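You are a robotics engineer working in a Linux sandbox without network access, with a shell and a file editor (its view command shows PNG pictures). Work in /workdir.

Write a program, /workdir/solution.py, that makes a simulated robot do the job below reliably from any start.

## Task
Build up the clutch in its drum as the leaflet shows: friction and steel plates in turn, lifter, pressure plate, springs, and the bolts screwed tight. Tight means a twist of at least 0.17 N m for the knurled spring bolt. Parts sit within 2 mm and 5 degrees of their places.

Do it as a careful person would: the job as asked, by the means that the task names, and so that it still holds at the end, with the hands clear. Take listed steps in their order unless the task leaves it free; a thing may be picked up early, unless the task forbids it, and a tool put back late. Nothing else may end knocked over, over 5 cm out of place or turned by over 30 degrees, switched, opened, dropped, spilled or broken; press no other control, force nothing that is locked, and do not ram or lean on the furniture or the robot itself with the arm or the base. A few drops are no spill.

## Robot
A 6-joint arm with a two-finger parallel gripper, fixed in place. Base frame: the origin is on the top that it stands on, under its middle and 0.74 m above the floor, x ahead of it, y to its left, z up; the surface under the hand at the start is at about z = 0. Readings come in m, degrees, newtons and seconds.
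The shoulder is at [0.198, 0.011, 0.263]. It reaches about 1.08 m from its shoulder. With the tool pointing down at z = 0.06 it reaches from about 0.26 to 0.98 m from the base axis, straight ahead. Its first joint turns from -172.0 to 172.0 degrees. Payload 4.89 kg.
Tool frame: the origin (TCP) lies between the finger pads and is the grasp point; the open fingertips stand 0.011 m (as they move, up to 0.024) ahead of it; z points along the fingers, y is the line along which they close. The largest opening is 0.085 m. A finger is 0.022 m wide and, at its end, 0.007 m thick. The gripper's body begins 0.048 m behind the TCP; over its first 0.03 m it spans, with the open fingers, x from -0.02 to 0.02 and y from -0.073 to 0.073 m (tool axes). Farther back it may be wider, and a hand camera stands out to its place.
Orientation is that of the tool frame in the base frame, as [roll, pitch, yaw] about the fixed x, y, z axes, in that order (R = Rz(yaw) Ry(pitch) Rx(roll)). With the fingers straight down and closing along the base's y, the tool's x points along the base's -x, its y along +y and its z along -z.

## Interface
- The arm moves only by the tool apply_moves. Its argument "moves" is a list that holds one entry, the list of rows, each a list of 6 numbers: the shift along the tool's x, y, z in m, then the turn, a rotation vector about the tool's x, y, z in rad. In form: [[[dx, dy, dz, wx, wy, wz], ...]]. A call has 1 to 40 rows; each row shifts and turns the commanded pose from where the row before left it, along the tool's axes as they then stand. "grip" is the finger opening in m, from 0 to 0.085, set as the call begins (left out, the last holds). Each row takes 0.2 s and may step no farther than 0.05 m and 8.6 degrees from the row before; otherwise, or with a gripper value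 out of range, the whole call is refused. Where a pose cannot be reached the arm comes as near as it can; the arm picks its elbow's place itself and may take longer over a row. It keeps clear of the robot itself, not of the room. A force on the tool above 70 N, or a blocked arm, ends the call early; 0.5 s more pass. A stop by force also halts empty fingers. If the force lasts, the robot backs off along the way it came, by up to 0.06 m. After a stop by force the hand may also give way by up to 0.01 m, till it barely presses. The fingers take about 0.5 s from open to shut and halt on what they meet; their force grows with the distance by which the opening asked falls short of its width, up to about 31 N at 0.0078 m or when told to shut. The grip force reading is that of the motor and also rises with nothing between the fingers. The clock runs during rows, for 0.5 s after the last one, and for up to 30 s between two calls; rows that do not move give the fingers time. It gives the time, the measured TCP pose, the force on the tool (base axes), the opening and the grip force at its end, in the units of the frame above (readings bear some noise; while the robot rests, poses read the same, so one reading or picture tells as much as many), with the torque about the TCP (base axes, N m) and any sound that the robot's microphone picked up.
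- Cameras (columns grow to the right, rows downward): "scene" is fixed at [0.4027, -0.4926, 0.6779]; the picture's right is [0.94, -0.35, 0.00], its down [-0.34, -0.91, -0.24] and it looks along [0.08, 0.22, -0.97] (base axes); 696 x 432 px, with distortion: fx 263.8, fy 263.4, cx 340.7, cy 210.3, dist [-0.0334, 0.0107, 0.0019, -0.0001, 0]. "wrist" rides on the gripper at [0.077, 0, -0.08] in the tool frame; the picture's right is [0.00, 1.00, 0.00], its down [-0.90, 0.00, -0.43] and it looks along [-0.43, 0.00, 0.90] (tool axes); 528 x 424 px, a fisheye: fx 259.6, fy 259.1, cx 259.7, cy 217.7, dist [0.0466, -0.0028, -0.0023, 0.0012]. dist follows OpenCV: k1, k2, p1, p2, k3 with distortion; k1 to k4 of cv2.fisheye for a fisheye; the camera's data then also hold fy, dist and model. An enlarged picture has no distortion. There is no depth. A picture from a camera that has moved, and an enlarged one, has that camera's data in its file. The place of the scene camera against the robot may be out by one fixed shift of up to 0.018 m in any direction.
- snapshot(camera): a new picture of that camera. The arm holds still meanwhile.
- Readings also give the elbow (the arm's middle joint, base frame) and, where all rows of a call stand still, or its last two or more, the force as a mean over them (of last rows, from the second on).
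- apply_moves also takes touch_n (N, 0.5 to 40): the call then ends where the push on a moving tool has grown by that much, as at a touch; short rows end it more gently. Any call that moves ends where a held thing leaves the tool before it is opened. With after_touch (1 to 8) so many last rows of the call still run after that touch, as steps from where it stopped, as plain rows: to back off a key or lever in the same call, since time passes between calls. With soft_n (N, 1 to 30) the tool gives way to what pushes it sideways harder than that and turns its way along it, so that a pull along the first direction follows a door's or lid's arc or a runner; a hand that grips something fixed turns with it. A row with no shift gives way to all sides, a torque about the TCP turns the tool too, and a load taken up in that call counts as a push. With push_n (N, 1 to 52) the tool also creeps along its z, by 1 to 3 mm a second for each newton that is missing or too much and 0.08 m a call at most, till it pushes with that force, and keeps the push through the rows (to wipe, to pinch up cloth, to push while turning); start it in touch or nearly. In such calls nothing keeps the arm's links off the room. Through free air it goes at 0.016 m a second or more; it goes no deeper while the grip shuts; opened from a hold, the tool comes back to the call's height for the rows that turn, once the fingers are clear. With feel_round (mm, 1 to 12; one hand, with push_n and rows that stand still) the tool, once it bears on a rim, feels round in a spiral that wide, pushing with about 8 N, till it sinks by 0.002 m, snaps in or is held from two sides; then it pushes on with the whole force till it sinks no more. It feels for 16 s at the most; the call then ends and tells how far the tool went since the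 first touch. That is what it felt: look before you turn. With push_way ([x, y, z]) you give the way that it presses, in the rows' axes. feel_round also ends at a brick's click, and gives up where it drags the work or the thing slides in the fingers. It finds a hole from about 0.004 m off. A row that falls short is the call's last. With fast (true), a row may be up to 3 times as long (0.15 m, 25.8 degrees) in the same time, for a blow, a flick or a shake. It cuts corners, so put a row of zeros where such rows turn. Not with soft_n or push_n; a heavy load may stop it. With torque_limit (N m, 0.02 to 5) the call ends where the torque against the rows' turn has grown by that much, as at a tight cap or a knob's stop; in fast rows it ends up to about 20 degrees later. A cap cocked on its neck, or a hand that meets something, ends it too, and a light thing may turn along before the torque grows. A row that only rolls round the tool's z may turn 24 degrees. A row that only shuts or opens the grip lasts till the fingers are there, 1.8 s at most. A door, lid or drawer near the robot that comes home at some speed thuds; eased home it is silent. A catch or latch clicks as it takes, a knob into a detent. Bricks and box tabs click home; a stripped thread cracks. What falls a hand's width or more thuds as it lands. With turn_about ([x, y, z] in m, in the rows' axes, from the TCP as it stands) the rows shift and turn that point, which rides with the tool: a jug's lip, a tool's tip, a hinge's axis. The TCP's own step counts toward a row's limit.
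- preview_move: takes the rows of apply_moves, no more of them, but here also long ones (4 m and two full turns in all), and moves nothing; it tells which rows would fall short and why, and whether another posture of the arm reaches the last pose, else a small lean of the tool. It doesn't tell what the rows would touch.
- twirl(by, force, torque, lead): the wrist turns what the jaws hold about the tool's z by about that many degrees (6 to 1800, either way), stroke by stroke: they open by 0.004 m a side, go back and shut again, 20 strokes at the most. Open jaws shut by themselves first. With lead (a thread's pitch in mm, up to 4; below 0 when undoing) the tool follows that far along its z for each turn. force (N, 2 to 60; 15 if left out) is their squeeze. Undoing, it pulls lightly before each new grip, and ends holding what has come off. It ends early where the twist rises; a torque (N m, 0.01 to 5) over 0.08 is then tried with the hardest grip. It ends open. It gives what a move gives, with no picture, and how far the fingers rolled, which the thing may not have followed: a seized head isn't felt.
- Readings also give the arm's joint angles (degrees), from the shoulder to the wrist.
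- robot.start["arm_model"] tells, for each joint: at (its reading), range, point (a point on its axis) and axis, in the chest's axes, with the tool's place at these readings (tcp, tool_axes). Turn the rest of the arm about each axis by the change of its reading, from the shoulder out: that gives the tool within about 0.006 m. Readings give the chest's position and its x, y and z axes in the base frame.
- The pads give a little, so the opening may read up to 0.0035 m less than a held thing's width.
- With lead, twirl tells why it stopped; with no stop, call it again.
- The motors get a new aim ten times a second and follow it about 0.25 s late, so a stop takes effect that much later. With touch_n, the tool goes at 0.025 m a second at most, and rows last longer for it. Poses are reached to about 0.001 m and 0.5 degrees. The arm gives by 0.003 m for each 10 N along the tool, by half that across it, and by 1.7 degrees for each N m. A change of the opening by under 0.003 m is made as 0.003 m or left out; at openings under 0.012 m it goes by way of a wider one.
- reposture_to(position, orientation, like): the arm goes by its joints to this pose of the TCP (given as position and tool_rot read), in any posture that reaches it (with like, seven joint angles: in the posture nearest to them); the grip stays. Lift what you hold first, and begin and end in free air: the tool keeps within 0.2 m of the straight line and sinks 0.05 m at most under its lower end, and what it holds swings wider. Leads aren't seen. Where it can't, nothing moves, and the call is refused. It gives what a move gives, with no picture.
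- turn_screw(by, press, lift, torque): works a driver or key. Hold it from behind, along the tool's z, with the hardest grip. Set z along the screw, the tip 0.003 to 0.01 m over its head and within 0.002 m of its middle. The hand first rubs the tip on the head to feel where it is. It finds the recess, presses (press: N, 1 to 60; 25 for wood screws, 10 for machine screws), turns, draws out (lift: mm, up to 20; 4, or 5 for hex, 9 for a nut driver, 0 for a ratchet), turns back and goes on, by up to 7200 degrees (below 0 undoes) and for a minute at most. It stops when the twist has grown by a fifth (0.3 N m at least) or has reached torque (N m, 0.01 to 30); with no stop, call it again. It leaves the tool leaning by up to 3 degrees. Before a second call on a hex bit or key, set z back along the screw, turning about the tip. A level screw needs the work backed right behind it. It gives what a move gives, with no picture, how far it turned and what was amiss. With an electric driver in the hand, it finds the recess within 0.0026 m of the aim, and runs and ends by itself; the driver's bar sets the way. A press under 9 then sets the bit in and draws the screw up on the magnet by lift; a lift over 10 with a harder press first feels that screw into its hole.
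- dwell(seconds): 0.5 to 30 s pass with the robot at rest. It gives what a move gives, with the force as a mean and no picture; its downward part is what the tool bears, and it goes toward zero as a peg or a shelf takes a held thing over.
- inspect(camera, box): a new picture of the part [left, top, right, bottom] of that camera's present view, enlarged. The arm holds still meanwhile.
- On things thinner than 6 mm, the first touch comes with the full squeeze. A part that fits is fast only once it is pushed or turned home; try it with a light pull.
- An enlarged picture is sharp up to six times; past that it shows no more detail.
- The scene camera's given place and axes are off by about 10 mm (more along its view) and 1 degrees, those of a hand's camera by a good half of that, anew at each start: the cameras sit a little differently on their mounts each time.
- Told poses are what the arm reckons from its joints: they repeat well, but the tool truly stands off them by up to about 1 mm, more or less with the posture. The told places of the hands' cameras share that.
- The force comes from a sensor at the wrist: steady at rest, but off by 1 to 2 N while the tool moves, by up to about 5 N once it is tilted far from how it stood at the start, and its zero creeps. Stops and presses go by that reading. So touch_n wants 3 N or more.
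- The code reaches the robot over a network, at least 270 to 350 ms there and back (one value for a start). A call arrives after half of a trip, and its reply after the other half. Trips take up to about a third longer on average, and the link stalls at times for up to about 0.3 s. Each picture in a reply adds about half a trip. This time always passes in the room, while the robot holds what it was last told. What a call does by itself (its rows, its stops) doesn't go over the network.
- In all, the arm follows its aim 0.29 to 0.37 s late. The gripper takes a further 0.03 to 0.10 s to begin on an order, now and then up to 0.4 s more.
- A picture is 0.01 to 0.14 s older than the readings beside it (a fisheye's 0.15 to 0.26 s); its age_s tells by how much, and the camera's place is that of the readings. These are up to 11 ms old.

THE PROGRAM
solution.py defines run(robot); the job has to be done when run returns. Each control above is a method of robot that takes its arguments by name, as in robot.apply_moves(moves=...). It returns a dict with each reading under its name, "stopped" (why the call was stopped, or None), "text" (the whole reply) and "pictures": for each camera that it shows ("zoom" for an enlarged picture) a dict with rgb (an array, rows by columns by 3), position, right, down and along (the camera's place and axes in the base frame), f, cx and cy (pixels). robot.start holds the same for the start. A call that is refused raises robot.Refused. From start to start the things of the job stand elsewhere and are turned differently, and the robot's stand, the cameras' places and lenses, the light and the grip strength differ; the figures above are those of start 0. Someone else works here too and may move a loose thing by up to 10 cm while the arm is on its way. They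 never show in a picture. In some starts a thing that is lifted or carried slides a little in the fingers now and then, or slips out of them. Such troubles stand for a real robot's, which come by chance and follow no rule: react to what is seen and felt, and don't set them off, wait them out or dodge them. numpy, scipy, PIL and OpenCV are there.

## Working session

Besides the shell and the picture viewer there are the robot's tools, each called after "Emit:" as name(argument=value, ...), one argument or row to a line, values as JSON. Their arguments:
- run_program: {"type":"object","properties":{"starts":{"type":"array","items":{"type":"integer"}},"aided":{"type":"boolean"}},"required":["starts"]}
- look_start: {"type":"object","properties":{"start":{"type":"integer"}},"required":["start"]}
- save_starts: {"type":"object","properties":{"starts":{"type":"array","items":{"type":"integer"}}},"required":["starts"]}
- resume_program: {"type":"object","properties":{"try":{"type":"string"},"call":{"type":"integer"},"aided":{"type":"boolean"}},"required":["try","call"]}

Start 0 reads:
t: 0.0
position: [0.2419, -0.5888, 0.286]
tool_rot: [-180.0, 0.0, -180.0]
contact_force: [0.0, 0.0, 0.0]
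ft_torque: [0.0, 0.0, 0.0]
finger_gap: 0.0851
finger_force: 0.1
joint angles: [-85.4, 18.5, 0.0, 92.1, 110.6, 90.0, -85.4]
elbow: [0.078, -0.1341, 0.6659]
chest position: [-0.0003, 0.0002, 0.2628]
chest axes: [[1.0, 0.0, 0.0], [0.0, 1.0, 0.0], [0.0, 0.0, 1.0]]
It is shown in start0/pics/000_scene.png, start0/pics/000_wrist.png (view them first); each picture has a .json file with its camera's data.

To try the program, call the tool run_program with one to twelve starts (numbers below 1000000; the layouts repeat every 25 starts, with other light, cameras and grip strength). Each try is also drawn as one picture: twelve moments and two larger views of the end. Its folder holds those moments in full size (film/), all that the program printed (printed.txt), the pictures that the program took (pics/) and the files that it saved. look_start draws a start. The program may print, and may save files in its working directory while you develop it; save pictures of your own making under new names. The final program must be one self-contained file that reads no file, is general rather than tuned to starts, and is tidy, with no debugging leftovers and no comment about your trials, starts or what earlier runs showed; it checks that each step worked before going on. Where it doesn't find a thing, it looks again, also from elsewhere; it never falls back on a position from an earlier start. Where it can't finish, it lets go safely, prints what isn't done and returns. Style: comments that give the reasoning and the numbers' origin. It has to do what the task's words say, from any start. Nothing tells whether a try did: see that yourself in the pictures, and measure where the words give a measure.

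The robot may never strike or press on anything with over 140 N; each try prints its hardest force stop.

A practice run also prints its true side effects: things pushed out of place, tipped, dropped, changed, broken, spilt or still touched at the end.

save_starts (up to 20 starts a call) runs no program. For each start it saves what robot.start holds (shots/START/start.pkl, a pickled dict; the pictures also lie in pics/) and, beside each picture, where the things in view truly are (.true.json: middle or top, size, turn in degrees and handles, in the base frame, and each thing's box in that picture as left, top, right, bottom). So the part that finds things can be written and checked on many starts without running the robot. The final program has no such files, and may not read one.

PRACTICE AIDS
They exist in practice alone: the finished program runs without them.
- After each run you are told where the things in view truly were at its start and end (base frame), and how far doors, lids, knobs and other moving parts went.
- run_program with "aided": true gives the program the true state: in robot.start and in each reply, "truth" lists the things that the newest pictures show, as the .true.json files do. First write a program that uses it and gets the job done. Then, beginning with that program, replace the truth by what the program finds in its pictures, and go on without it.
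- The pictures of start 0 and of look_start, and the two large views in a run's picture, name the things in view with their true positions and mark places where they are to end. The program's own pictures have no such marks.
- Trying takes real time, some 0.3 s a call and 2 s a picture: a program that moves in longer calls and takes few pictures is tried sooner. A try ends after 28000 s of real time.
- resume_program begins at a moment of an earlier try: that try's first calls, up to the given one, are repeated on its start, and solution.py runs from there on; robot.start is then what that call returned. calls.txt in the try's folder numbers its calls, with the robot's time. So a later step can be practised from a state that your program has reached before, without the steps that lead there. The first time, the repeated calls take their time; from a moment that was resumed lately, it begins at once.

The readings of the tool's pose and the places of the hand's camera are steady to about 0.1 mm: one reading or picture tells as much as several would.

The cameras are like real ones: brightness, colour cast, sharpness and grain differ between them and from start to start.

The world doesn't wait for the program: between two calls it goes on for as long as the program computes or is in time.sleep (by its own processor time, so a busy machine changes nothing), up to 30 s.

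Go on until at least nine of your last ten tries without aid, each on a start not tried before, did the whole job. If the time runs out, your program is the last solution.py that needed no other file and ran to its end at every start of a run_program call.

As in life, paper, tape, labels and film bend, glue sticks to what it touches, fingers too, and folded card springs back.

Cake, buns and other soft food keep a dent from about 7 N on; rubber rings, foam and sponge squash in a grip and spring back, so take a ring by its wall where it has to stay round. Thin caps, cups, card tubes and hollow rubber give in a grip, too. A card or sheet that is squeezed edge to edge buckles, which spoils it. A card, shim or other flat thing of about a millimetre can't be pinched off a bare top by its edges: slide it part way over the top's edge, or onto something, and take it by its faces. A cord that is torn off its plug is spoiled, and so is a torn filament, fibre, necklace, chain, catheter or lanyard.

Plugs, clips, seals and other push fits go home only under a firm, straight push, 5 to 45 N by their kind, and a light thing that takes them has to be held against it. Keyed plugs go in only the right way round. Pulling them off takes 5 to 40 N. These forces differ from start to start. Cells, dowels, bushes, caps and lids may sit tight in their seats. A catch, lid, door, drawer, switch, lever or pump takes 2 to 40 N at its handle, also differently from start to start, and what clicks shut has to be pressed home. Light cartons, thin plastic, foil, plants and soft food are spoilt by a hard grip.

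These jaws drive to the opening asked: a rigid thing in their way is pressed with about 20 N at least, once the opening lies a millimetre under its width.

```bash
cd /workdir; ls -laR . | head -50; cat start0/pics/*.json; nproc; free -g; python3 -c "import cv2, scipy, numpy; print(cv2.__version__, scipy.__version__, numpy.__version__)"; pip list 2>/dev/null
```

```text
.:
total 16
drwxr-xr-x  4 agent agent 4096 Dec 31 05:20 .
drwxr-xr-x 22 root  root  4096 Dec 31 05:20 ..
drwxr-xr-x  2 agent agent 4096 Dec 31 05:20 pics
drwxr-xr-x  3 agent agent 4096 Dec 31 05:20 start0

./pics:
total 8
drwxr-xr-x 2 agent agent 4096 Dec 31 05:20 .
drwxr-xr-x 4 agent agent 4096 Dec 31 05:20 ..

./start0:
total 12
drwxr-xr-x 3 agent agent 4096 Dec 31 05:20 .
drwxr-xr-x 4 agent agent 4096 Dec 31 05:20 ..
drwxr-xr-x 2 agent agent 4096 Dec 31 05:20 pics

./start0/pics:
total 796
drwxr-xr-x 2 agent agent   4096 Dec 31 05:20 .
drwxr-xr-x 3 agent agent   4096 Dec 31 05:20 ..
-rw-r--r-- 1 agent agent    278 Jan  1  1970 000_scene.json
-rw-r--r-- 1 agent agent 468386 Jan  1  1970 000_scene.png
-rw-r--r-- 1 agent agent    273 Jan  1  1970 000_wrist.json
-rw-r--r-- 1 agent agent 327569 Jan  1  1970 000_wrist.png
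{"position": [0.4027, -0.4926, 0.6779], "right": [0.9365, -0.3507, 0.0], "down": [-0.3407, -0.9098, -0.2371], "along": [0.0832, 0.2221, -0.9715], "f": 263.8, "cx": 340.7, "cy": 210.3, "fy": 263.4, "dist": [-0.0334, 0.0107, 0.0019, -0.0001, 0], "model": "radial", "age_s": 0.033}{"position": [0.1653, -0.5885, 0.3656], "right": [0.0009, 1.0, 0.0007], "down": [0.9027, -0.0012, 0.4302], "along": [0.4302, 0.0002, -0.9027], "f": 259.6, "cx": 259.7, "cy": 217.7, "fy": 259.1, "dist": [0.0466, -0.0028, -0.0023, 0.0012], "model": "fisheye", "age_s": 0.178}2
               total        used        free      shared  buff/cache   available
Mem:               3           0           3           0           0           3
Swap:              0           0           0
4.12.0 1.16.1 2.3.5
```

View /workdir/start0/pics/000_scene.png

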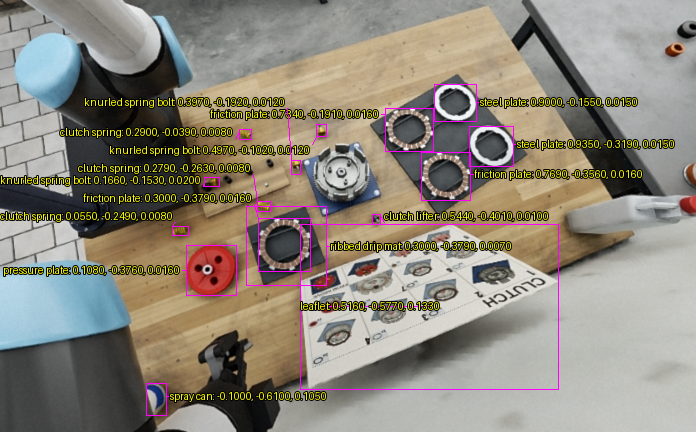

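View /workdir/start0/pics/000_wrist.png

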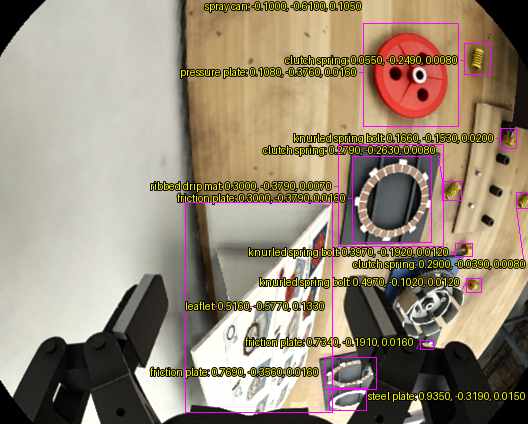

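Emit:
save_starts(
  starts=[0,1,2,3,4,5,6,7,8,9,10,11],
)

```text
shots/0: start.pkl, pics/000_scene.true.json, pics/000_wrist.true.json
shots/1: start.pkl, pics/000_scene.true.json, pics/000_wrist.true.json
shots/2: start.pkl, pics/000_scene.true.json, pics/000_wrist.true.json
shots/3: start.pkl, pics/000_scene.true.json, pics/000_wrist.true.json
shots/4: start.pkl, pics/000_scene.true.json, pics/000_wrist.true.json
shots/5: start.pkl, pics/000_scene.true.json, pics/000_wrist.true.json
shots/6: start.pkl, pics/000_scene.true.json, pics/000_wrist.true.json
shots/7: start.pkl, pics/000_scene.true.json, pics/000_wrist.true.json
shots/8: start.pkl, pics/000_scene.true.json, pics/000_wrist.true.json
shots/9: start.pkl, pics/000_scene.true.json, pics/000_wrist.true.json
shots/10: start.pkl, pics/000_scene.true.json, pics/000_wrist.true.json
shots/11: start.pkl, pics/000_scene.true.json, pics/000_wrist.true.json
```

Emit:
look_start(
  start=1,
)

```text
t: 0.0
position: [0.5578, -0.208, 0.3186]
tool_rot: [-179.9, 0.1, 180.0]
contact_force: [0.0, 0.0, 0.0]
ft_torque: [0.0, 0.0, 0.0]
finger_gap: 0.0851
finger_force: 0.0
joint angles: [-37.0, 6.8, 0.0, 101.7, 108.7, 90.0, -37.0]
elbow: [0.1049, -0.0251, 0.685]
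chest position: [-0.0, 0.0001, 0.2629]
chest axes: [[1.0, -0.0004, 0.0], [0.0004, 1.0, 0.0], [0.0, 0.0, 1.0]]
pictures: runs/002_start1/pics/000_scene.png, runs/002_start1/pics/000_wrist.png
```

```bash
cd /workdir; cat shots/0/pics/000_scene.true.json; echo; python3 -c "
import pickle
d=pickle.load(open('shots/0/start.pkl','rb'))
for k,v in d.items():
    if k=='pictures':
        for c,p in v.items(): print(c,{a:(b if a!='rgb' else b.shape) for a,b in p.items()})
    else: print(k,v)
"; ls -R shots/0 runs
```

```text
{"time_s": 0.0, "things": [{"name": "friction plate", "centre": [0.734, -0.191, 0.016], "size": [0.137, 0.137, 0.004], "yaw": -168.0, "tilt": 0, "foot_top_z": [0.014, 0.018], "box": [385, 108, 433, 151]}, {"name": "steel plate", "centre": [0.9, -0.155, 0.015], "size": [0.124, 0.124, 0.002], "yaw": -157.0, "tilt": 0, "foot_top_z": [0.014, 0.016], "box": [434, 84, 476, 121]}, {"name": "friction plate", "centre": [0.769, -0.356, 0.016], "size": [0.137, 0.137, 0.004], "yaw": -146.0, "tilt": 0, "foot_top_z": [0.014, 0.018], "box": [421, 152, 470, 200]}, {"name": "steel plate", "centre": [0.935, -0.319, 0.015], "size": [0.124, 0.124, 0.002], "yaw": -135.0, "tilt": 0, "foot_top_z": [0.014, 0.016], "box": [469, 126, 513, 166]}, {"name": "friction plate", "centre": [0.3, -0.379, 0.016], "size": [0.137, 0.137, 0.004], "yaw": -136.0, "tilt": 0, "foot_top_z": [0.014, 0.018], "box": [258, 218, 310, 271]}, {"name": "clutch lifter", "centre": [0.544, -0.401, 0.01], "size": [0.021, 0.021, 0.027], "yaw": 163.0, "tilt": 111, "foot_top_z": [-0.008, 0.028], "box": [372, 214, 380, 224]}, {"name": "pressure plate", "centre": [0.108, -0.376, 0.016], "size": [0.123, 0.123, 0.032], "yaw": -176.0, "tilt": 0, "foot_top_z": [0.0, 0.033], "box": [186, 245, 236, 295]}, {"name": "clutch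 spring", "centre": [0.055, -0.249, 0.008], "size": [0.017, 0.016, 0.03], "yaw": 79.0, "tilt": 90, "foot_top_z": [0.0, 0.016], "box": [172, 226, 188, 235]}, {"name": "clutch spring", "centre": [0.29, -0.039, 0.008], "size": [0.017, 0.016, 0.03], "yaw": -142.0, "tilt": 90, "foot_top_z": [0.0, 0.016], "box": [239, 129, 251, 139]}, {"name": "clutch spring", "centre": [0.279, -0.263, 0.008], "size": [0.017, 0.016, 0.03], "yaw": -134.0, "tilt": 90, "foot_top_z": [-0.002, 0.019], "box": [257, 201, 270, 211]}, {"name": "knurled spring bolt", "centre": [0.497, -0.102, 0.012], "size": [0.024, 0.024, 0.033], "yaw": 83.0, "tilt": 90, "foot_top_z": [0.0, 0.024], "box": [316, 124, 326, 136]}, {"name": "knurled spring bolt", "centre": [0.166, -0.153, 0.02], "size": [0.024, 0.024, 0.033], "yaw": -124.0, "tilt": 90, "foot_top_z": [0.008, 0.032], "box": [204, 177, 219, 186]}, {"name": "knurled spring bolt", "centre": [0.397, -0.192, 0.012], "size": [0.024, 0.024, 0.033], "yaw": -87.0, "tilt": 90, "foot_top_z": [0.0, 0.024], "box": [291, 160, 300, 174]}, {"name": "leaflet", "centre": [0.516, -0.577, 0.133], "size": [0.42, 0.193, 0.265], "yaw": 180.0, "tilt": 0, "foot_top_z": [0.0, 0.265], "box": [300, 224, 558, 389]}, {"name": "ribbed drip mat", "centre": [0.3, -0.379, 0.007], "size": [0.165, 0.157, 0.014], "yaw": 180.0, "tilt": 0, "foot_top_z": [0.0, 0.014], "box": [246, 206, 326, 285]}, {"name": "spray can", "centre": [-0.1, -0.61, 0.105], "size": [0.065, 0.062, 0.21], "yaw": -156.0, "tilt": 0, "foot_top_z": [0.0, 0.21], "box": [146, 383, 166, 415]}]}
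stopped None
text t: 0.0
position: [0.2419, -0.5888, 0.286]
tool_rot: [-180.0, 0.0, -180.0]
contact_force: [0.0, 0.0, 0.0]
ft_torque: [0.0, 0.0, 0.0]
finger_gap: 0.0851
finger_force: 0.1
joint angles: [-85.4, 18.5, 0.0, 92.1, 110.6, 90.0, -85.4]
elbow: [0.078, -0.1341, 0.6659]
chest position: [-0.0003, 0.0002, 0.2628]
chest axes: [[1.0, 0.0, 0.0], [0.0, 1.0, 0.0], [0.0, 0.0, 1.0]]
t 0.0
position [0.2419, -0.5888, 0.286]
tool_rot [-180.0, 0.0, -180.0]
contact_force [0.0, 0.0, 0.0]
ft_torque [0.0, 0.0, 0.0]
finger_gap 0.0851
finger_force 0.1
joint angles [-85.4, 18.5, 0.0, 92.1, 110.6, 90.0, -85.4]
elbow [0.078, -0.1341, 0.6659]
chest position [-0.0003, 0.0002, 0.2628]
chest axes [[1.0, 0.0, 0.0], [0.0, 1.0, 0.0], [0.0, 0.0, 1.0]]
scene {'position': array([ 0.4027, -0.4926,  0.6779]), 'right': array([ 0.9365, -0.3507,  0.    ]), 'down': array([-0.3407, -0.9098, -0.2371]), 'along': array([ 0.0832,  0.2221, -0.9715]), 'f': 263.8, 'cx': 340.7, 'cy': 210.3, 'fy': 263.4, 'dist': array([-0.0334,  0.0107,  0.0019, -0.0001,  0.    ]), 'model': 'radial', 'age_s': 0.033, 'rgb': (432, 696, 3)}
wrist {'position': array([ 0.1653, -0.5885,  0.3656]), 'right': array([9.e-04, 1.e+00, 7.e-04]), 'down': array([ 0.9027, -0.0012,  0.4302]), 'along': array([ 4.302e-01,  2.000e-04, -9.027e-01]), 'f': 259.6, 'cx': 259.7, 'cy': 217.7, 'fy': 259.1, 'dist': array([ 0.0466, -0.0028, -0.0023,  0.0012]), 'model': 'fisheye', 'age_s': 0.178, 'rgb': (424, 528, 3)}
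arm_model {'at': [-85.38, 18.49, 0.0, 92.11, 110.57, 90.0, -85.42], 'range': [[-170.0, 170.0], [-95.0, 112.0], [0.0, 0.0], [2.0, 164.0], [-66.0, 273.0], [-170.0, 170.0], [-175.0, 175.0]], 'point': [[0.06, 0.0, 0.0], [0.1976, 0.0111, 0.0], [0.1976, 0.0111, 0.0], [0.0778, -0.1338, 0.4031], [0.1074, -0.4995, 0.2652], [0.234, -0.4893, 0.2652], [0.242, -0.5889, 0.1651]], 'axis': [[0.0, 0.0, 1.0], [0.9968, 0.0806, 0.0], [0.0, 0.0, 0.0], [0.9968, 0.0806, 0.0], [-0.9968, -0.0806, 0.0], [-0.0806, 0.9968, 0.0006], [0.0, 0.0006, -1.0]], 'slides': [False, False, False, False, False, False, False], 'tcp': [0.242, -0.5888, 0.023], 'tool_axes': [[-1.0, -0.0008, 0.0], [-0.0008, 1.0, 0.0006], [0.0, 0.0006, -1.0]]}
runs:
002_start1

runs/002_start1:
pics

runs/002_start1/pics:
000_scene.json
000_scene.png
000_wrist.json
000_wrist.png

shots/0:
pics
start.pkl

shots/0/pics:
000_scene.json
000_scene.png
000_scene.true.json
000_wrist.json
000_wrist.png
000_wrist.true.json
```

View /workdir/runs/002_start1/pics/000_scene.png

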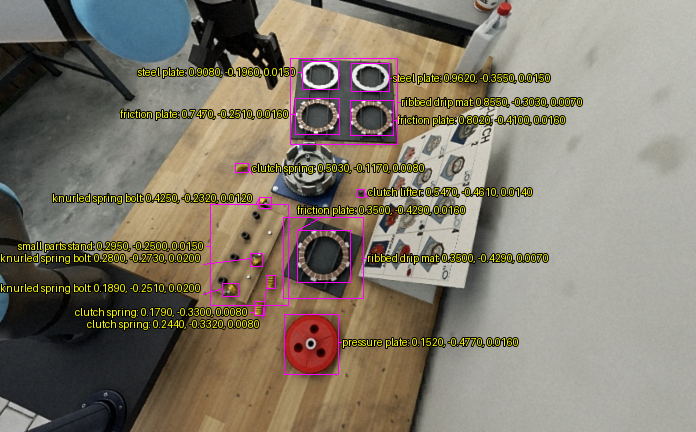

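View /workdir/runs/002_start1/pics/000_wrist.png

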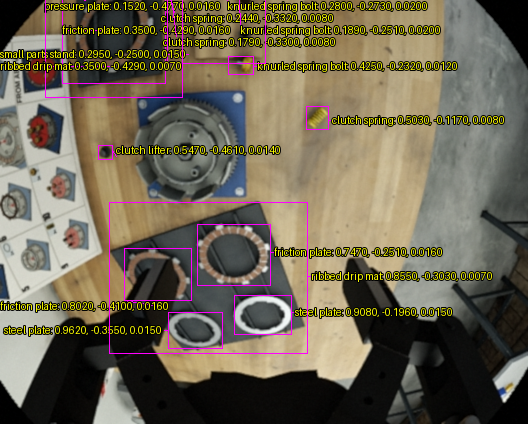

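Emit:
save_starts(
  starts=[12,13,14,15,16,17,18,19,20,21,22,23,24,25,26],
)

```text
shots/12: start.pkl, pics/000_scene.true.json, pics/000_wrist.true.json
shots/13: start.pkl, pics/000_scene.true.json, pics/000_wrist.true.json
shots/14: start.pkl, pics/000_scene.true.json, pics/000_wrist.true.json
shots/15: start.pkl, pics/000_scene.true.json, pics/000_wrist.true.json
shots/16: start.pkl, pics/000_scene.true.json, pics/000_wrist.true.json
shots/17: start.pkl, pics/000_scene.true.json, pics/000_wrist.true.json
shots/18: start.pkl, pics/000_scene.true.json, pics/000_wrist.true.json
shots/19: start.pkl, pics/000_scene.true.json, pics/000_wrist.true.json
shots/20: start.pkl, pics/000_scene.true.json, pics/000_wrist.true.json
shots/21: start.pkl, pics/000_scene.true.json, pics/000_wrist.true.json
shots/22: start.pkl, pics/000_scene.true.json, pics/000_wrist.true.json
shots/23: start.pkl, pics/000_scene.true.json, pics/000_wrist.true.json
shots/24: start.pkl, pics/000_scene.true.json, pics/000_wrist.true.json
shots/25: start.pkl, pics/000_scene.true.json, pics/000_wrist.true.json
shots/26: start.pkl, pics/000_scene.true.json, pics/000_wrist.true.json
```

```bash
cd /workdir; cat > tab.py <<'E'
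import json,pickle,sys
for s in map(int,sys.argv[1:]):
    d=pickle.load(open(f'shots/{s}/start.pkl','rb'))
    print('==',s,d['position'],d['tool_rot'],'cam',d['pictures']['scene']['position'],d['pictures']['scene']['f'],d['pictures']['wrist']['f'])
    seen={}
    for c in ('scene','wrist'):
        for t in json.load(open(f'shots/{s}/pics/000_{c}.true.json'))['things']:
            seen[(t['name'],tuple(t['centre']))]=t
    for k in sorted(seen):
        t=seen[k]; print('  ',t['name'][:14],*t['centre'],'|',*t['size'],'|',int(t['yaw']),t['tilt'],{a:b for a,b in t.items() if a not in('name','centre','size','yaw','tilt','box','foot_top_z')} or '')
E
python3 tab.py 1 2 3 4 5 6
```

```text
== 1 [0.5578, -0.208, 0.3186] [-179.9, 0.1, 180.0] cam [ 0.2312 -0.4958  0.6792] 275.7 259.6
   clutch lifter 0.547 -0.461 0.014 | 0.021 0.021 0.027 | 13 0 
   clutch spring 0.179 -0.33 0.008 | 0.017 0.016 0.03 | 103 90 
   clutch spring 0.244 -0.332 0.008 | 0.017 0.016 0.03 | 105 90 
   clutch spring 0.503 -0.117 0.008 | 0.017 0.016 0.03 | -131 90 
   friction plate 0.35 -0.429 0.016 | 0.137 0.137 0.004 | -136 0 
   friction plate 0.747 -0.251 0.016 | 0.137 0.137 0.004 | -161 0 
   friction plate 0.802 -0.41 0.016 | 0.137 0.137 0.004 | -139 0 
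   knurled spring 0.189 -0.251 0.02 | 0.024 0.024 0.033 | 151 90 
   knurled spring 0.28 -0.273 0.02 | 0.024 0.024 0.033 | 55 90 
   knurled spring 0.425 -0.232 0.012 | 0.024 0.024 0.033 | 167 90 
   pressure plate 0.152 -0.477 0.016 | 0.123 0.123 0.032 | 159 0 
   ribbed drip ma 0.35 -0.429 0.007 | 0.165 0.157 0.014 | 180 0 
   ribbed drip ma 0.855 -0.303 0.007 | 0.335 0.325 0.014 | -161 0 
   small parts st 0.295 -0.25 0.015 | 0.24 0.1 0.03 | 180 0 
   steel plate 0.908 -0.196 0.015 | 0.124 0.124 0.002 | -150 0 
   steel plate 0.962 -0.355 0.015 | 0.124 0.124 0.002 | -128 0 
== 2 [0.5366, 0.0491, 0.3673] [-180.0, 0.0, 180.0] cam [ 0.0578 -0.4835  0.6824] 258.4 259.6
   clutch lifter 0.181 -0.174 0.014 | 0.021 0.021 0.027 | 175 0 
   clutch spring 0.196 -0.404 0.008 | 0.017 0.016 0.03 | 27 90 
   clutch spring 0.55 -0.17 0.008 | 0.017 0.016 0.03 | 30 90 
   clutch spring 0.565 -0.443 0.008 | 0.017 0.016 0.03 | -47 90 
   friction plate 0.337 -0.422 0.016 | 0.137 0.137 0.004 | -133 0 
   friction plate 0.739 -0.148 0.016 | 0.137 0.137 0.004 | -178 0 
   friction plate 0.746 -0.315 0.016 | 0.137 0.137 0.004 | -156 0 
   knurled spring 0.176 -0.279 0.02 | 0.024 0.024 0.033 | 161 90 
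   knurled spring 0.38 -0.273 0.02 | 0.024 0.024 0.033 | 132 90 
   knurled spring 0.425 -0.135 0.012 | 0.024 0.024 0.033 | 29 90 
   pressure plate 0.079 -0.455 0.016 | 0.123 0.123 0.032 | 9 0 
   steel plate 0.909 -0.141 0.015 | 0.124 0.124 0.002 | -167 0 
   steel plate 0.916 -0.309 0.015 | 0.124 0.124 0.002 | -145 0 
== 3 [0.5175, 0.343, 0.374] [-180.0, -0.1, 179.9] cam [0.3919 0.6424 0.6789] 267.3 259.6
   clutch lifter 0.23 0.357 0.014 | 0.021 0.021 0.027 | -168 0 
   clutch spring 0.092 0.469 0.008 | 0.017 0.016 0.03 | -14 90 
   clutch spring 0.182 0.378 0.008 | 0.017 0.016 0.03 | -84 90 
   clutch spring 0.47 0.481 0.008 | 0.017 0.016 0.03 | 10 90 
   friction plate 0.151 0.698 0.016 | 0.137 0.137 0.004 | -101 0 
   friction plate 0.316 0.666 0.016 | 0.137 0.137 0.004 | -79 0 
   friction plate 0.429 0.25 0.016 | 0.137 0.137 0.004 | -46 0 
   knurled spring 0.075 0.361 0.012 | 0.024 0.024 0.033 | -140 90 
   knurled spring 0.116 0.189 0.012 | 0.024 0.024 0.033 | 35 90 
   knurled spring 0.254 0.31 0.02 | 0.024 0.024 0.033 | 154 90 
   leaflet 0.624 0.45 0.133 | 0.42 0.193 0.265 | -90 0 
   pressure plate 0.407 0.024 0.016 | 0.123 0.123 0.032 | 75 0 
   ribbed drip ma 0.429 0.25 0.007 | 0.165 0.157 0.014 | -90 0 
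   steel plate 0.183 0.865 0.015 | 0.124 0.124 0.002 | -90 0 
   steel plate 0.348 0.833 0.015 | 0.124 0.124 0.002 | -68 0 
== 4 [0.5709, -0.1878, 0.3417] [180.0, 0.0, -180.0] cam [ 0.4092 -0.6262  0.5289] 364.7 259.6
   clutch lifter 0.771 -0.198 0.02 | 0.021 0.021 0.027 | 25 0 
   clutch spring 0.586 -0.274 0.008 | 0.017 0.016 0.03 | 63 90 
   clutch spring 0.661 -0.319 0.016 | 0.017 0.016 0.03 | 91 90 
   clutch spring 0.683 -0.525 0.008 | 0.017 0.016 0.03 | 75 90 
   friction plate 0.348 -0.036 0.016 | 0.137 0.137 0.004 | -46 0 
   friction plate 0.468 0.081 0.016 | 0.137 0.137 0.004 | -24 0 
   friction plate 0.805 -0.198 0.016 | 0.137 0.137 0.004 | 7 0 
   knurled spring 0.397 -0.196 0.012 | 0.024 0.024 0.033 | -137 90 
   knurled spring 0.514 -0.281 0.012 | 0.024 0.024 0.033 | 101 90 
   knurled spring 0.874 -0.453 0.012 | 0.024 0.024 0.033 | -26 90 
   leaflet 0.795 0.088 0.133 | 0.42 0.193 0.265 | -45 0 
   pressure plate 0.957 -0.307 0.016 | 0.123 0.123 0.032 | -51 0 
   ribbed drip ma 0.805 -0.198 0.007 | 0.165 0.157 0.014 | -37 0 
   small parts st 0.711 -0.357 0.015 | 0.24 0.1 0.03 | -45 0 
   steel plate 0.229 0.085 0.015 | 0.124 0.124 0.002 | -35 0 
   steel plate 0.35 0.203 0.015 | 0.124 0.124 0.002 | -13 0 
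== 5 [0.3054, 0.5074, 0.2874] [180.0, 0.0, -180.0] cam [0.0595 0.6428 0.5191] 245.1 259.6
   clutch lifter 0.417 0.397 0.01 | 0.021 0.021 0.027 | -153 111 
   clutch spring 0.065 0.315 0.008 | 0.017 0.016 0.03 | -133 90 
   clutch spring 0.094 0.491 0.008 | 0.017 0.016 0.03 | 30 90 
   clutch spring 0.405 0.506 0.008 | 0.017 0.016 0.03 | 138 90 
   friction plate 0.137 0.745 0.016 | 0.137 0.137 0.004 | -102 0 
   friction plate 0.301 0.709 0.016 | 0.137 0.137 0.004 | -80 0 
   friction plate 0.364 0.283 0.016 | 0.137 0.137 0.004 | -49 0 
   knurled spring 0.098 0.143 0.012 | 0.024 0.024 0.033 | 132 90 
   knurled spring 0.231 0.305 0.021 | 0.024 0.024 0.033 | -31 94 
   knurled spring 0.396 0.42 0.012 | 0.024 0.024 0.033 | 129 90 
   leaflet 0.574 0.5 0.133 | 0.42 0.193 0.265 | -90 0 
   pressure plate 0.403 0.032 0.016 | 0.123 0.123 0.032 | 156 0 
   ribbed drip ma 0.364 0.283 0.007 | 0.165 0.157 0.014 | -93 0 
   small parts st 0.2 0.245 0.015 | 0.24 0.1 0.03 | -90 0 
   steel plate 0.174 0.911 0.015 | 0.124 0.124 0.002 | -91 0 
   steel plate 0.338 0.875 0.015 | 0.124 0.124 0.002 | -69 0 
== 6 [0.4547, -0.2177, 0.3149] [-179.9, -0.1, -180.0] cam [ 0.2337 -0.6248  0.5335] 287.1 259.6
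   clutch lifter 0.549 -0.281 0.014 | 0.021 0.021 0.027 | 9 0 
   clutch spring 0.477 -0.282 0.008 | 0.017 0.016 0.03 | 35 90 
   clutch spring 0.526 -0.376 0.008 | 0.017 0.016 0.03 | 49 90 
   clutch spring 0.554 -0.22 0.013 | 0.017 0.016 0.03 | -128 66 
   friction plate 0.34 0.008 0.016 | 0.137 0.137 0.004 | -43 0 
   friction plate 0.455 0.13 0.016 | 0.137 0.137 0.004 | -21 0 
   friction plate 0.755 -0.15 0.016 | 0.137 0.137 0.004 | -2 0 
   knurled spring 0.441 -0.151 0.009 | 0.024 0.024 0.033 | -162 66 
   knurled spring 0.605 -0.205 0.012 | 0.024 0.024 0.033 | 139 90 
   knurled spring 0.672 -0.327 0.02 | 0.024 0.024 0.033 | -131 90 
   pressure plate 0.865 -0.327 0.016 | 0.123 0.123 0.032 | -48 0 
   ribbed drip ma 0.755 -0.15 0.007 | 0.165 0.157 0.014 | -46 0 
   small parts st 0.675 -0.321 0.015 | 0.24 0.1 0.03 | -45 0 
   steel plate 0.216 0.125 0.015 | 0.124 0.124 0.002 | -32 0 
   steel plate 0.331 0.247 0.015 | 0.124 0.124 0.002 | -10 0 
```

```bash
cd /workdir; cat > mont.py <<'E'
import pickle,sys,cv2,numpy as np
ims=[]
for s in map(int,sys.argv[2:]):
    d=pickle.load(open(f'shots/{s}/start.pkl','rb'))
    im=d['pictures']['scene']['rgb'][:,:,::-1].copy()
    im=cv2.resize(im,(696,432))
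    cv2.putText(im,str(s),(5,25),0,0.9,(0,255,255),2)
    ims.append(im)
while len(ims)%3: ims.append(ims[0]*0)
cv2.imwrite(sys.argv[1],np.vstack([np.hstack(ims[i:i+3]) for i in range(0,len(ims),3)]))
E
python3 mont.py pics/m1.png 2 3 4 5 6 7 8 9 10;  python3 mont.py pics/m2.png 11 12 13 14 15 16 17 18 19; python3 mont.py pics/m3.png 20 21 22 23 24 25
python3 - <<'E'
import json,pickle,numpy as np
for s in range(27):
    seen={}
    for c in ('scene','wrist'):
        for t in json.load(open(f'shots/{s}/pics/000_{c}.true.json'))['things']:
            seen[(t['name'],tuple(t['centre']))]=t
    o=f'{s}: '
    for n in ('clutch lifter','clutch spring','knurled spring bolt','pressure plate'):
        o+=n.split()[-1]+' '+' '.join(f"({t['tilt']},z{int(t['centre'][2]*1000)},r{np.hypot(*t['centre'][:2]):.2f})" for t in seen.values() if t['name']==n)+' '
    o+=' F%d S%d'%(sum(t['name']=='friction plate' for t in seen.values()),sum(t['name']=='steel plate' for t in seen.values()))
    o+=' maxr %.2f'%max(np.hypot(*t['centre'][:2]) for t in seen.values() if 'plate' in t['name'])
    o+=str({t['name'] for t in seen.values()}-{'clutch lifter','clutch spring','knurled spring bolt','pressure plate','friction plate','steel plate','leaflet','ribbed drip mat','small parts stand'} or '')
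    print(o)
    sz={(t['name'],tuple(t['size'])) for t in seen.values() if t['name'] in ('clutch lifter','clutch spring','knurled spring bolt','pressure plate','friction plate','steel plate')}
    if s==0: sz0=sz
    if sz-sz0: print(sz-sz0)
E
```

```text
0: lifter (111,z10,r0.68) spring (90,z8,r0.26) (90,z8,r0.29) (90,z8,r0.38) bolt (90,z12,r0.51) (90,z20,r0.23) (90,z12,r0.44) plate (0,z16,r0.39)  F3 S2 maxr 0.99{'spray can'}
1: lifter (0,z14,r0.72) spring (90,z8,r0.41) (90,z8,r0.38) (90,z8,r0.52) bolt (90,z20,r0.39) (90,z12,r0.48) (90,z20,r0.31) plate (0,z16,r0.50)  F3 S2 maxr 1.03
2: lifter (0,z14,r0.25) spring (90,z8,r0.45) (90,z8,r0.72) (90,z8,r0.58) bolt (90,z20,r0.47) (90,z12,r0.45) (90,z20,r0.33) plate (0,z16,r0.46)  F3 S2 maxr 0.97
3: lifter (0,z14,r0.42) spring (90,z8,r0.67) (90,z8,r0.48) (90,z8,r0.42) bolt (90,z12,r0.22) (90,z20,r0.40) (90,z12,r0.37) plate (0,z16,r0.41)  F3 S2 maxr 0.90
4: lifter (0,z20,r0.80) spring (90,z16,r0.73) (90,z8,r0.65) (90,z8,r0.86) bolt (90,z12,r0.44) (90,z12,r0.98) (90,z12,r0.59) plate (0,z16,r1.01)  F3 S2 maxr 1.01
5: lifter (111,z10,r0.58) spring (90,z8,r0.65) (90,z8,r0.32) (90,z8,r0.50) bolt (90,z12,r0.58) (90,z12,r0.17) (94,z21,r0.38) plate (0,z16,r0.40)  F3 S2 maxr 0.94
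6: lifter (0,z14,r0.62) spring (90,z8,r0.55) (90,z8,r0.65) (66,z13,r0.60) bolt (66,z9,r0.47) (90,z12,r0.64) (90,z20,r0.75) plate (0,z16,r0.92)  F3 S2 maxr 0.92
7: lifter (0,z14,r0.72) spring (90,z16,r0.90) (90,z8,r0.73) (90,z8,r0.60) bolt (90,z22,r0.64) (90,z12,r0.55) (90,z12,r0.83) plate (0,z16,r1.06)  F3 S2 maxr 1.06
8: lifter (111,z10,r0.37) spring (90,z8,r0.26) (90,z18,r0.48) (90,z8,r0.55) bolt (90,z22,r0.38) (90,z12,r0.40) (90,z12,r0.43) plate (0,z16,r0.35)  F3 S2 maxr 0.79
9: lifter (0,z14,r0.38) spring (90,z8,r0.55) (90,z8,r0.37) (90,z8,r0.29) bolt (90,z12,r0.49) (90,z12,r0.43) (90,z12,r0.59) plate (0,z16,r0.38)  F3 S2 maxr 1.04
10: lifter (0,z31,r0.81) spring (90,z8,r0.76) (90,z8,r0.53) (90,z8,r0.78) bolt (90,z12,r0.67) (90,z12,r0.88) (90,z20,r0.81) plate (0,z16,r1.02)  F3 S2 maxr 1.02
11: lifter (0,z14,r0.38) spring (90,z16,r0.87) (90,z8,r0.96) (90,z8,r0.57) bolt (90,z12,r0.60) (90,z12,r0.51) (90,z12,r0.56) plate (0,z16,r1.02)  F3 S2 maxr 1.02
12: lifter (0,z22,r0.84) spring (90,z8,r0.65) (90,z8,r0.99) (90,z16,r0.78) bolt (90,z12,r0.51) (90,z12,r0.91) (90,z12,r0.72) plate (0,z16,r1.08)  F3 S2 maxr 1.08
13: lifter (0,z20,r0.39) spring (90,z8,r0.18) (90,z8,r0.21) (90,z8,r0.49) bolt (92,z12,r0.35) (90,z22,r0.23) (90,z12,r0.36) plate (0,z16,r0.63)  F3 S2 maxr 0.63
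14: lifter (0,z14,r0.75) spring (90,z18,r0.67) (90,z18,r0.61) (90,z16,r0.90) bolt (90,z12,r0.96) (90,z12,r0.73) (90,z12,r0.86) plate (0,z16,r1.07)  F3 S2 maxr 1.07
15: lifter (0,z14,r0.96) spring (90,z8,r0.73) (90,z8,r0.67) (90,z16,r0.79) bolt (90,z12,r0.84) (90,z22,r0.67) (180,z17,r0.75) plate (0,z16,r1.01)  F3 S2 maxr 1.01
16: lifter  spring (90,z16,r0.45) (90,z8,r0.74) (90,z16,r0.45) bolt (90,z20,r0.33) (90,z12,r0.27) (90,z12,r0.34) plate (0,z16,r0.48)  F3 S2 maxr 1.05
17: lifter (0,z14,r0.40) spring (90,z8,r0.43) (90,z8,r0.53) (90,z18,r0.54) bolt (90,z12,r0.30) (90,z12,r0.34) (90,z20,r0.41) plate (0,z16,r0.47)  F3 S2 maxr 1.01
18: lifter (111,z10,r0.44) spring (122,z15,r0.53) (90,z8,r0.37) (90,z8,r0.55) bolt (90,z12,r0.37) (90,z12,r0.20) (90,z12,r0.47) plate (0,z16,r0.47)  F3 S2 maxr 0.92
19: lifter (0,z14,r0.65) spring (90,z8,r0.61) (90,z8,r0.43) (90,z8,r0.75) bolt (90,z20,r0.65) (90,z12,r0.70) (90,z20,r0.75) plate (0,z16,r0.98)  F3 S2 maxr 0.98
20: lifter (0,z14,r0.52) spring (90,z8,r0.32) (90,z8,r0.31) (90,z8,r0.37) bolt (90,z12,r0.45) (90,z20,r0.37) (90,z12,r0.53) plate (0,z16,r0.45)  F3 S2 maxr 0.95
21: lifter (0,z14,r0.55) spring (90,z8,r0.38) (90,z8,r0.48) (90,z16,r0.85) bolt (90,z12,r0.93) (90,z12,r0.55) (90,z12,r0.56) plate (0,z16,r0.95)  F3 S2 maxr 0.95{'canister'}
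22: lifter (0,z22,r0.78) spring (90,z18,r0.53) (90,z8,r0.70) (90,z8,r0.94) bolt (90,z20,r0.82) (90,z12,r0.64) (90,z12,r0.74) plate (0,z16,r1.03)  F3 S2 maxr 1.03
23: lifter (111,z10,r0.62) spring (90,z8,r0.54) (90,z16,r0.48) (90,z8,r0.40) bolt (90,z12,r0.24) (90,z12,r0.30) (90,z22,r0.55) plate (0,z16,r0.44)  F3 S2 maxr 1.01
24: lifter (0,z14,r0.47) spring (90,z8,r0.61) (90,z8,r0.22) (90,z8,r0.43) bolt (90,z12,r0.53) (90,z12,r0.28) (66,z9,r0.46) plate (0,z16,r0.36)  F3 S2 maxr 0.94{'spray can'}
25: lifter (111,z10,r0.68) spring (90,z8,r0.26) (90,z8,r0.29) (90,z8,r0.38) bolt (90,z12,r0.51) (90,z20,r0.23) (90,z12,r0.44) plate (0,z16,r0.39)  F3 S2 maxr 0.99
26: lifter (0,z14,r0.72) spring (90,z8,r0.41) (90,z8,r0.38) (90,z8,r0.52) bolt (90,z20,r0.39) (90,z12,r0.48) (90,z20,r0.31) plate (0,z16,r0.50)  F3 S2 maxr 1.03
```

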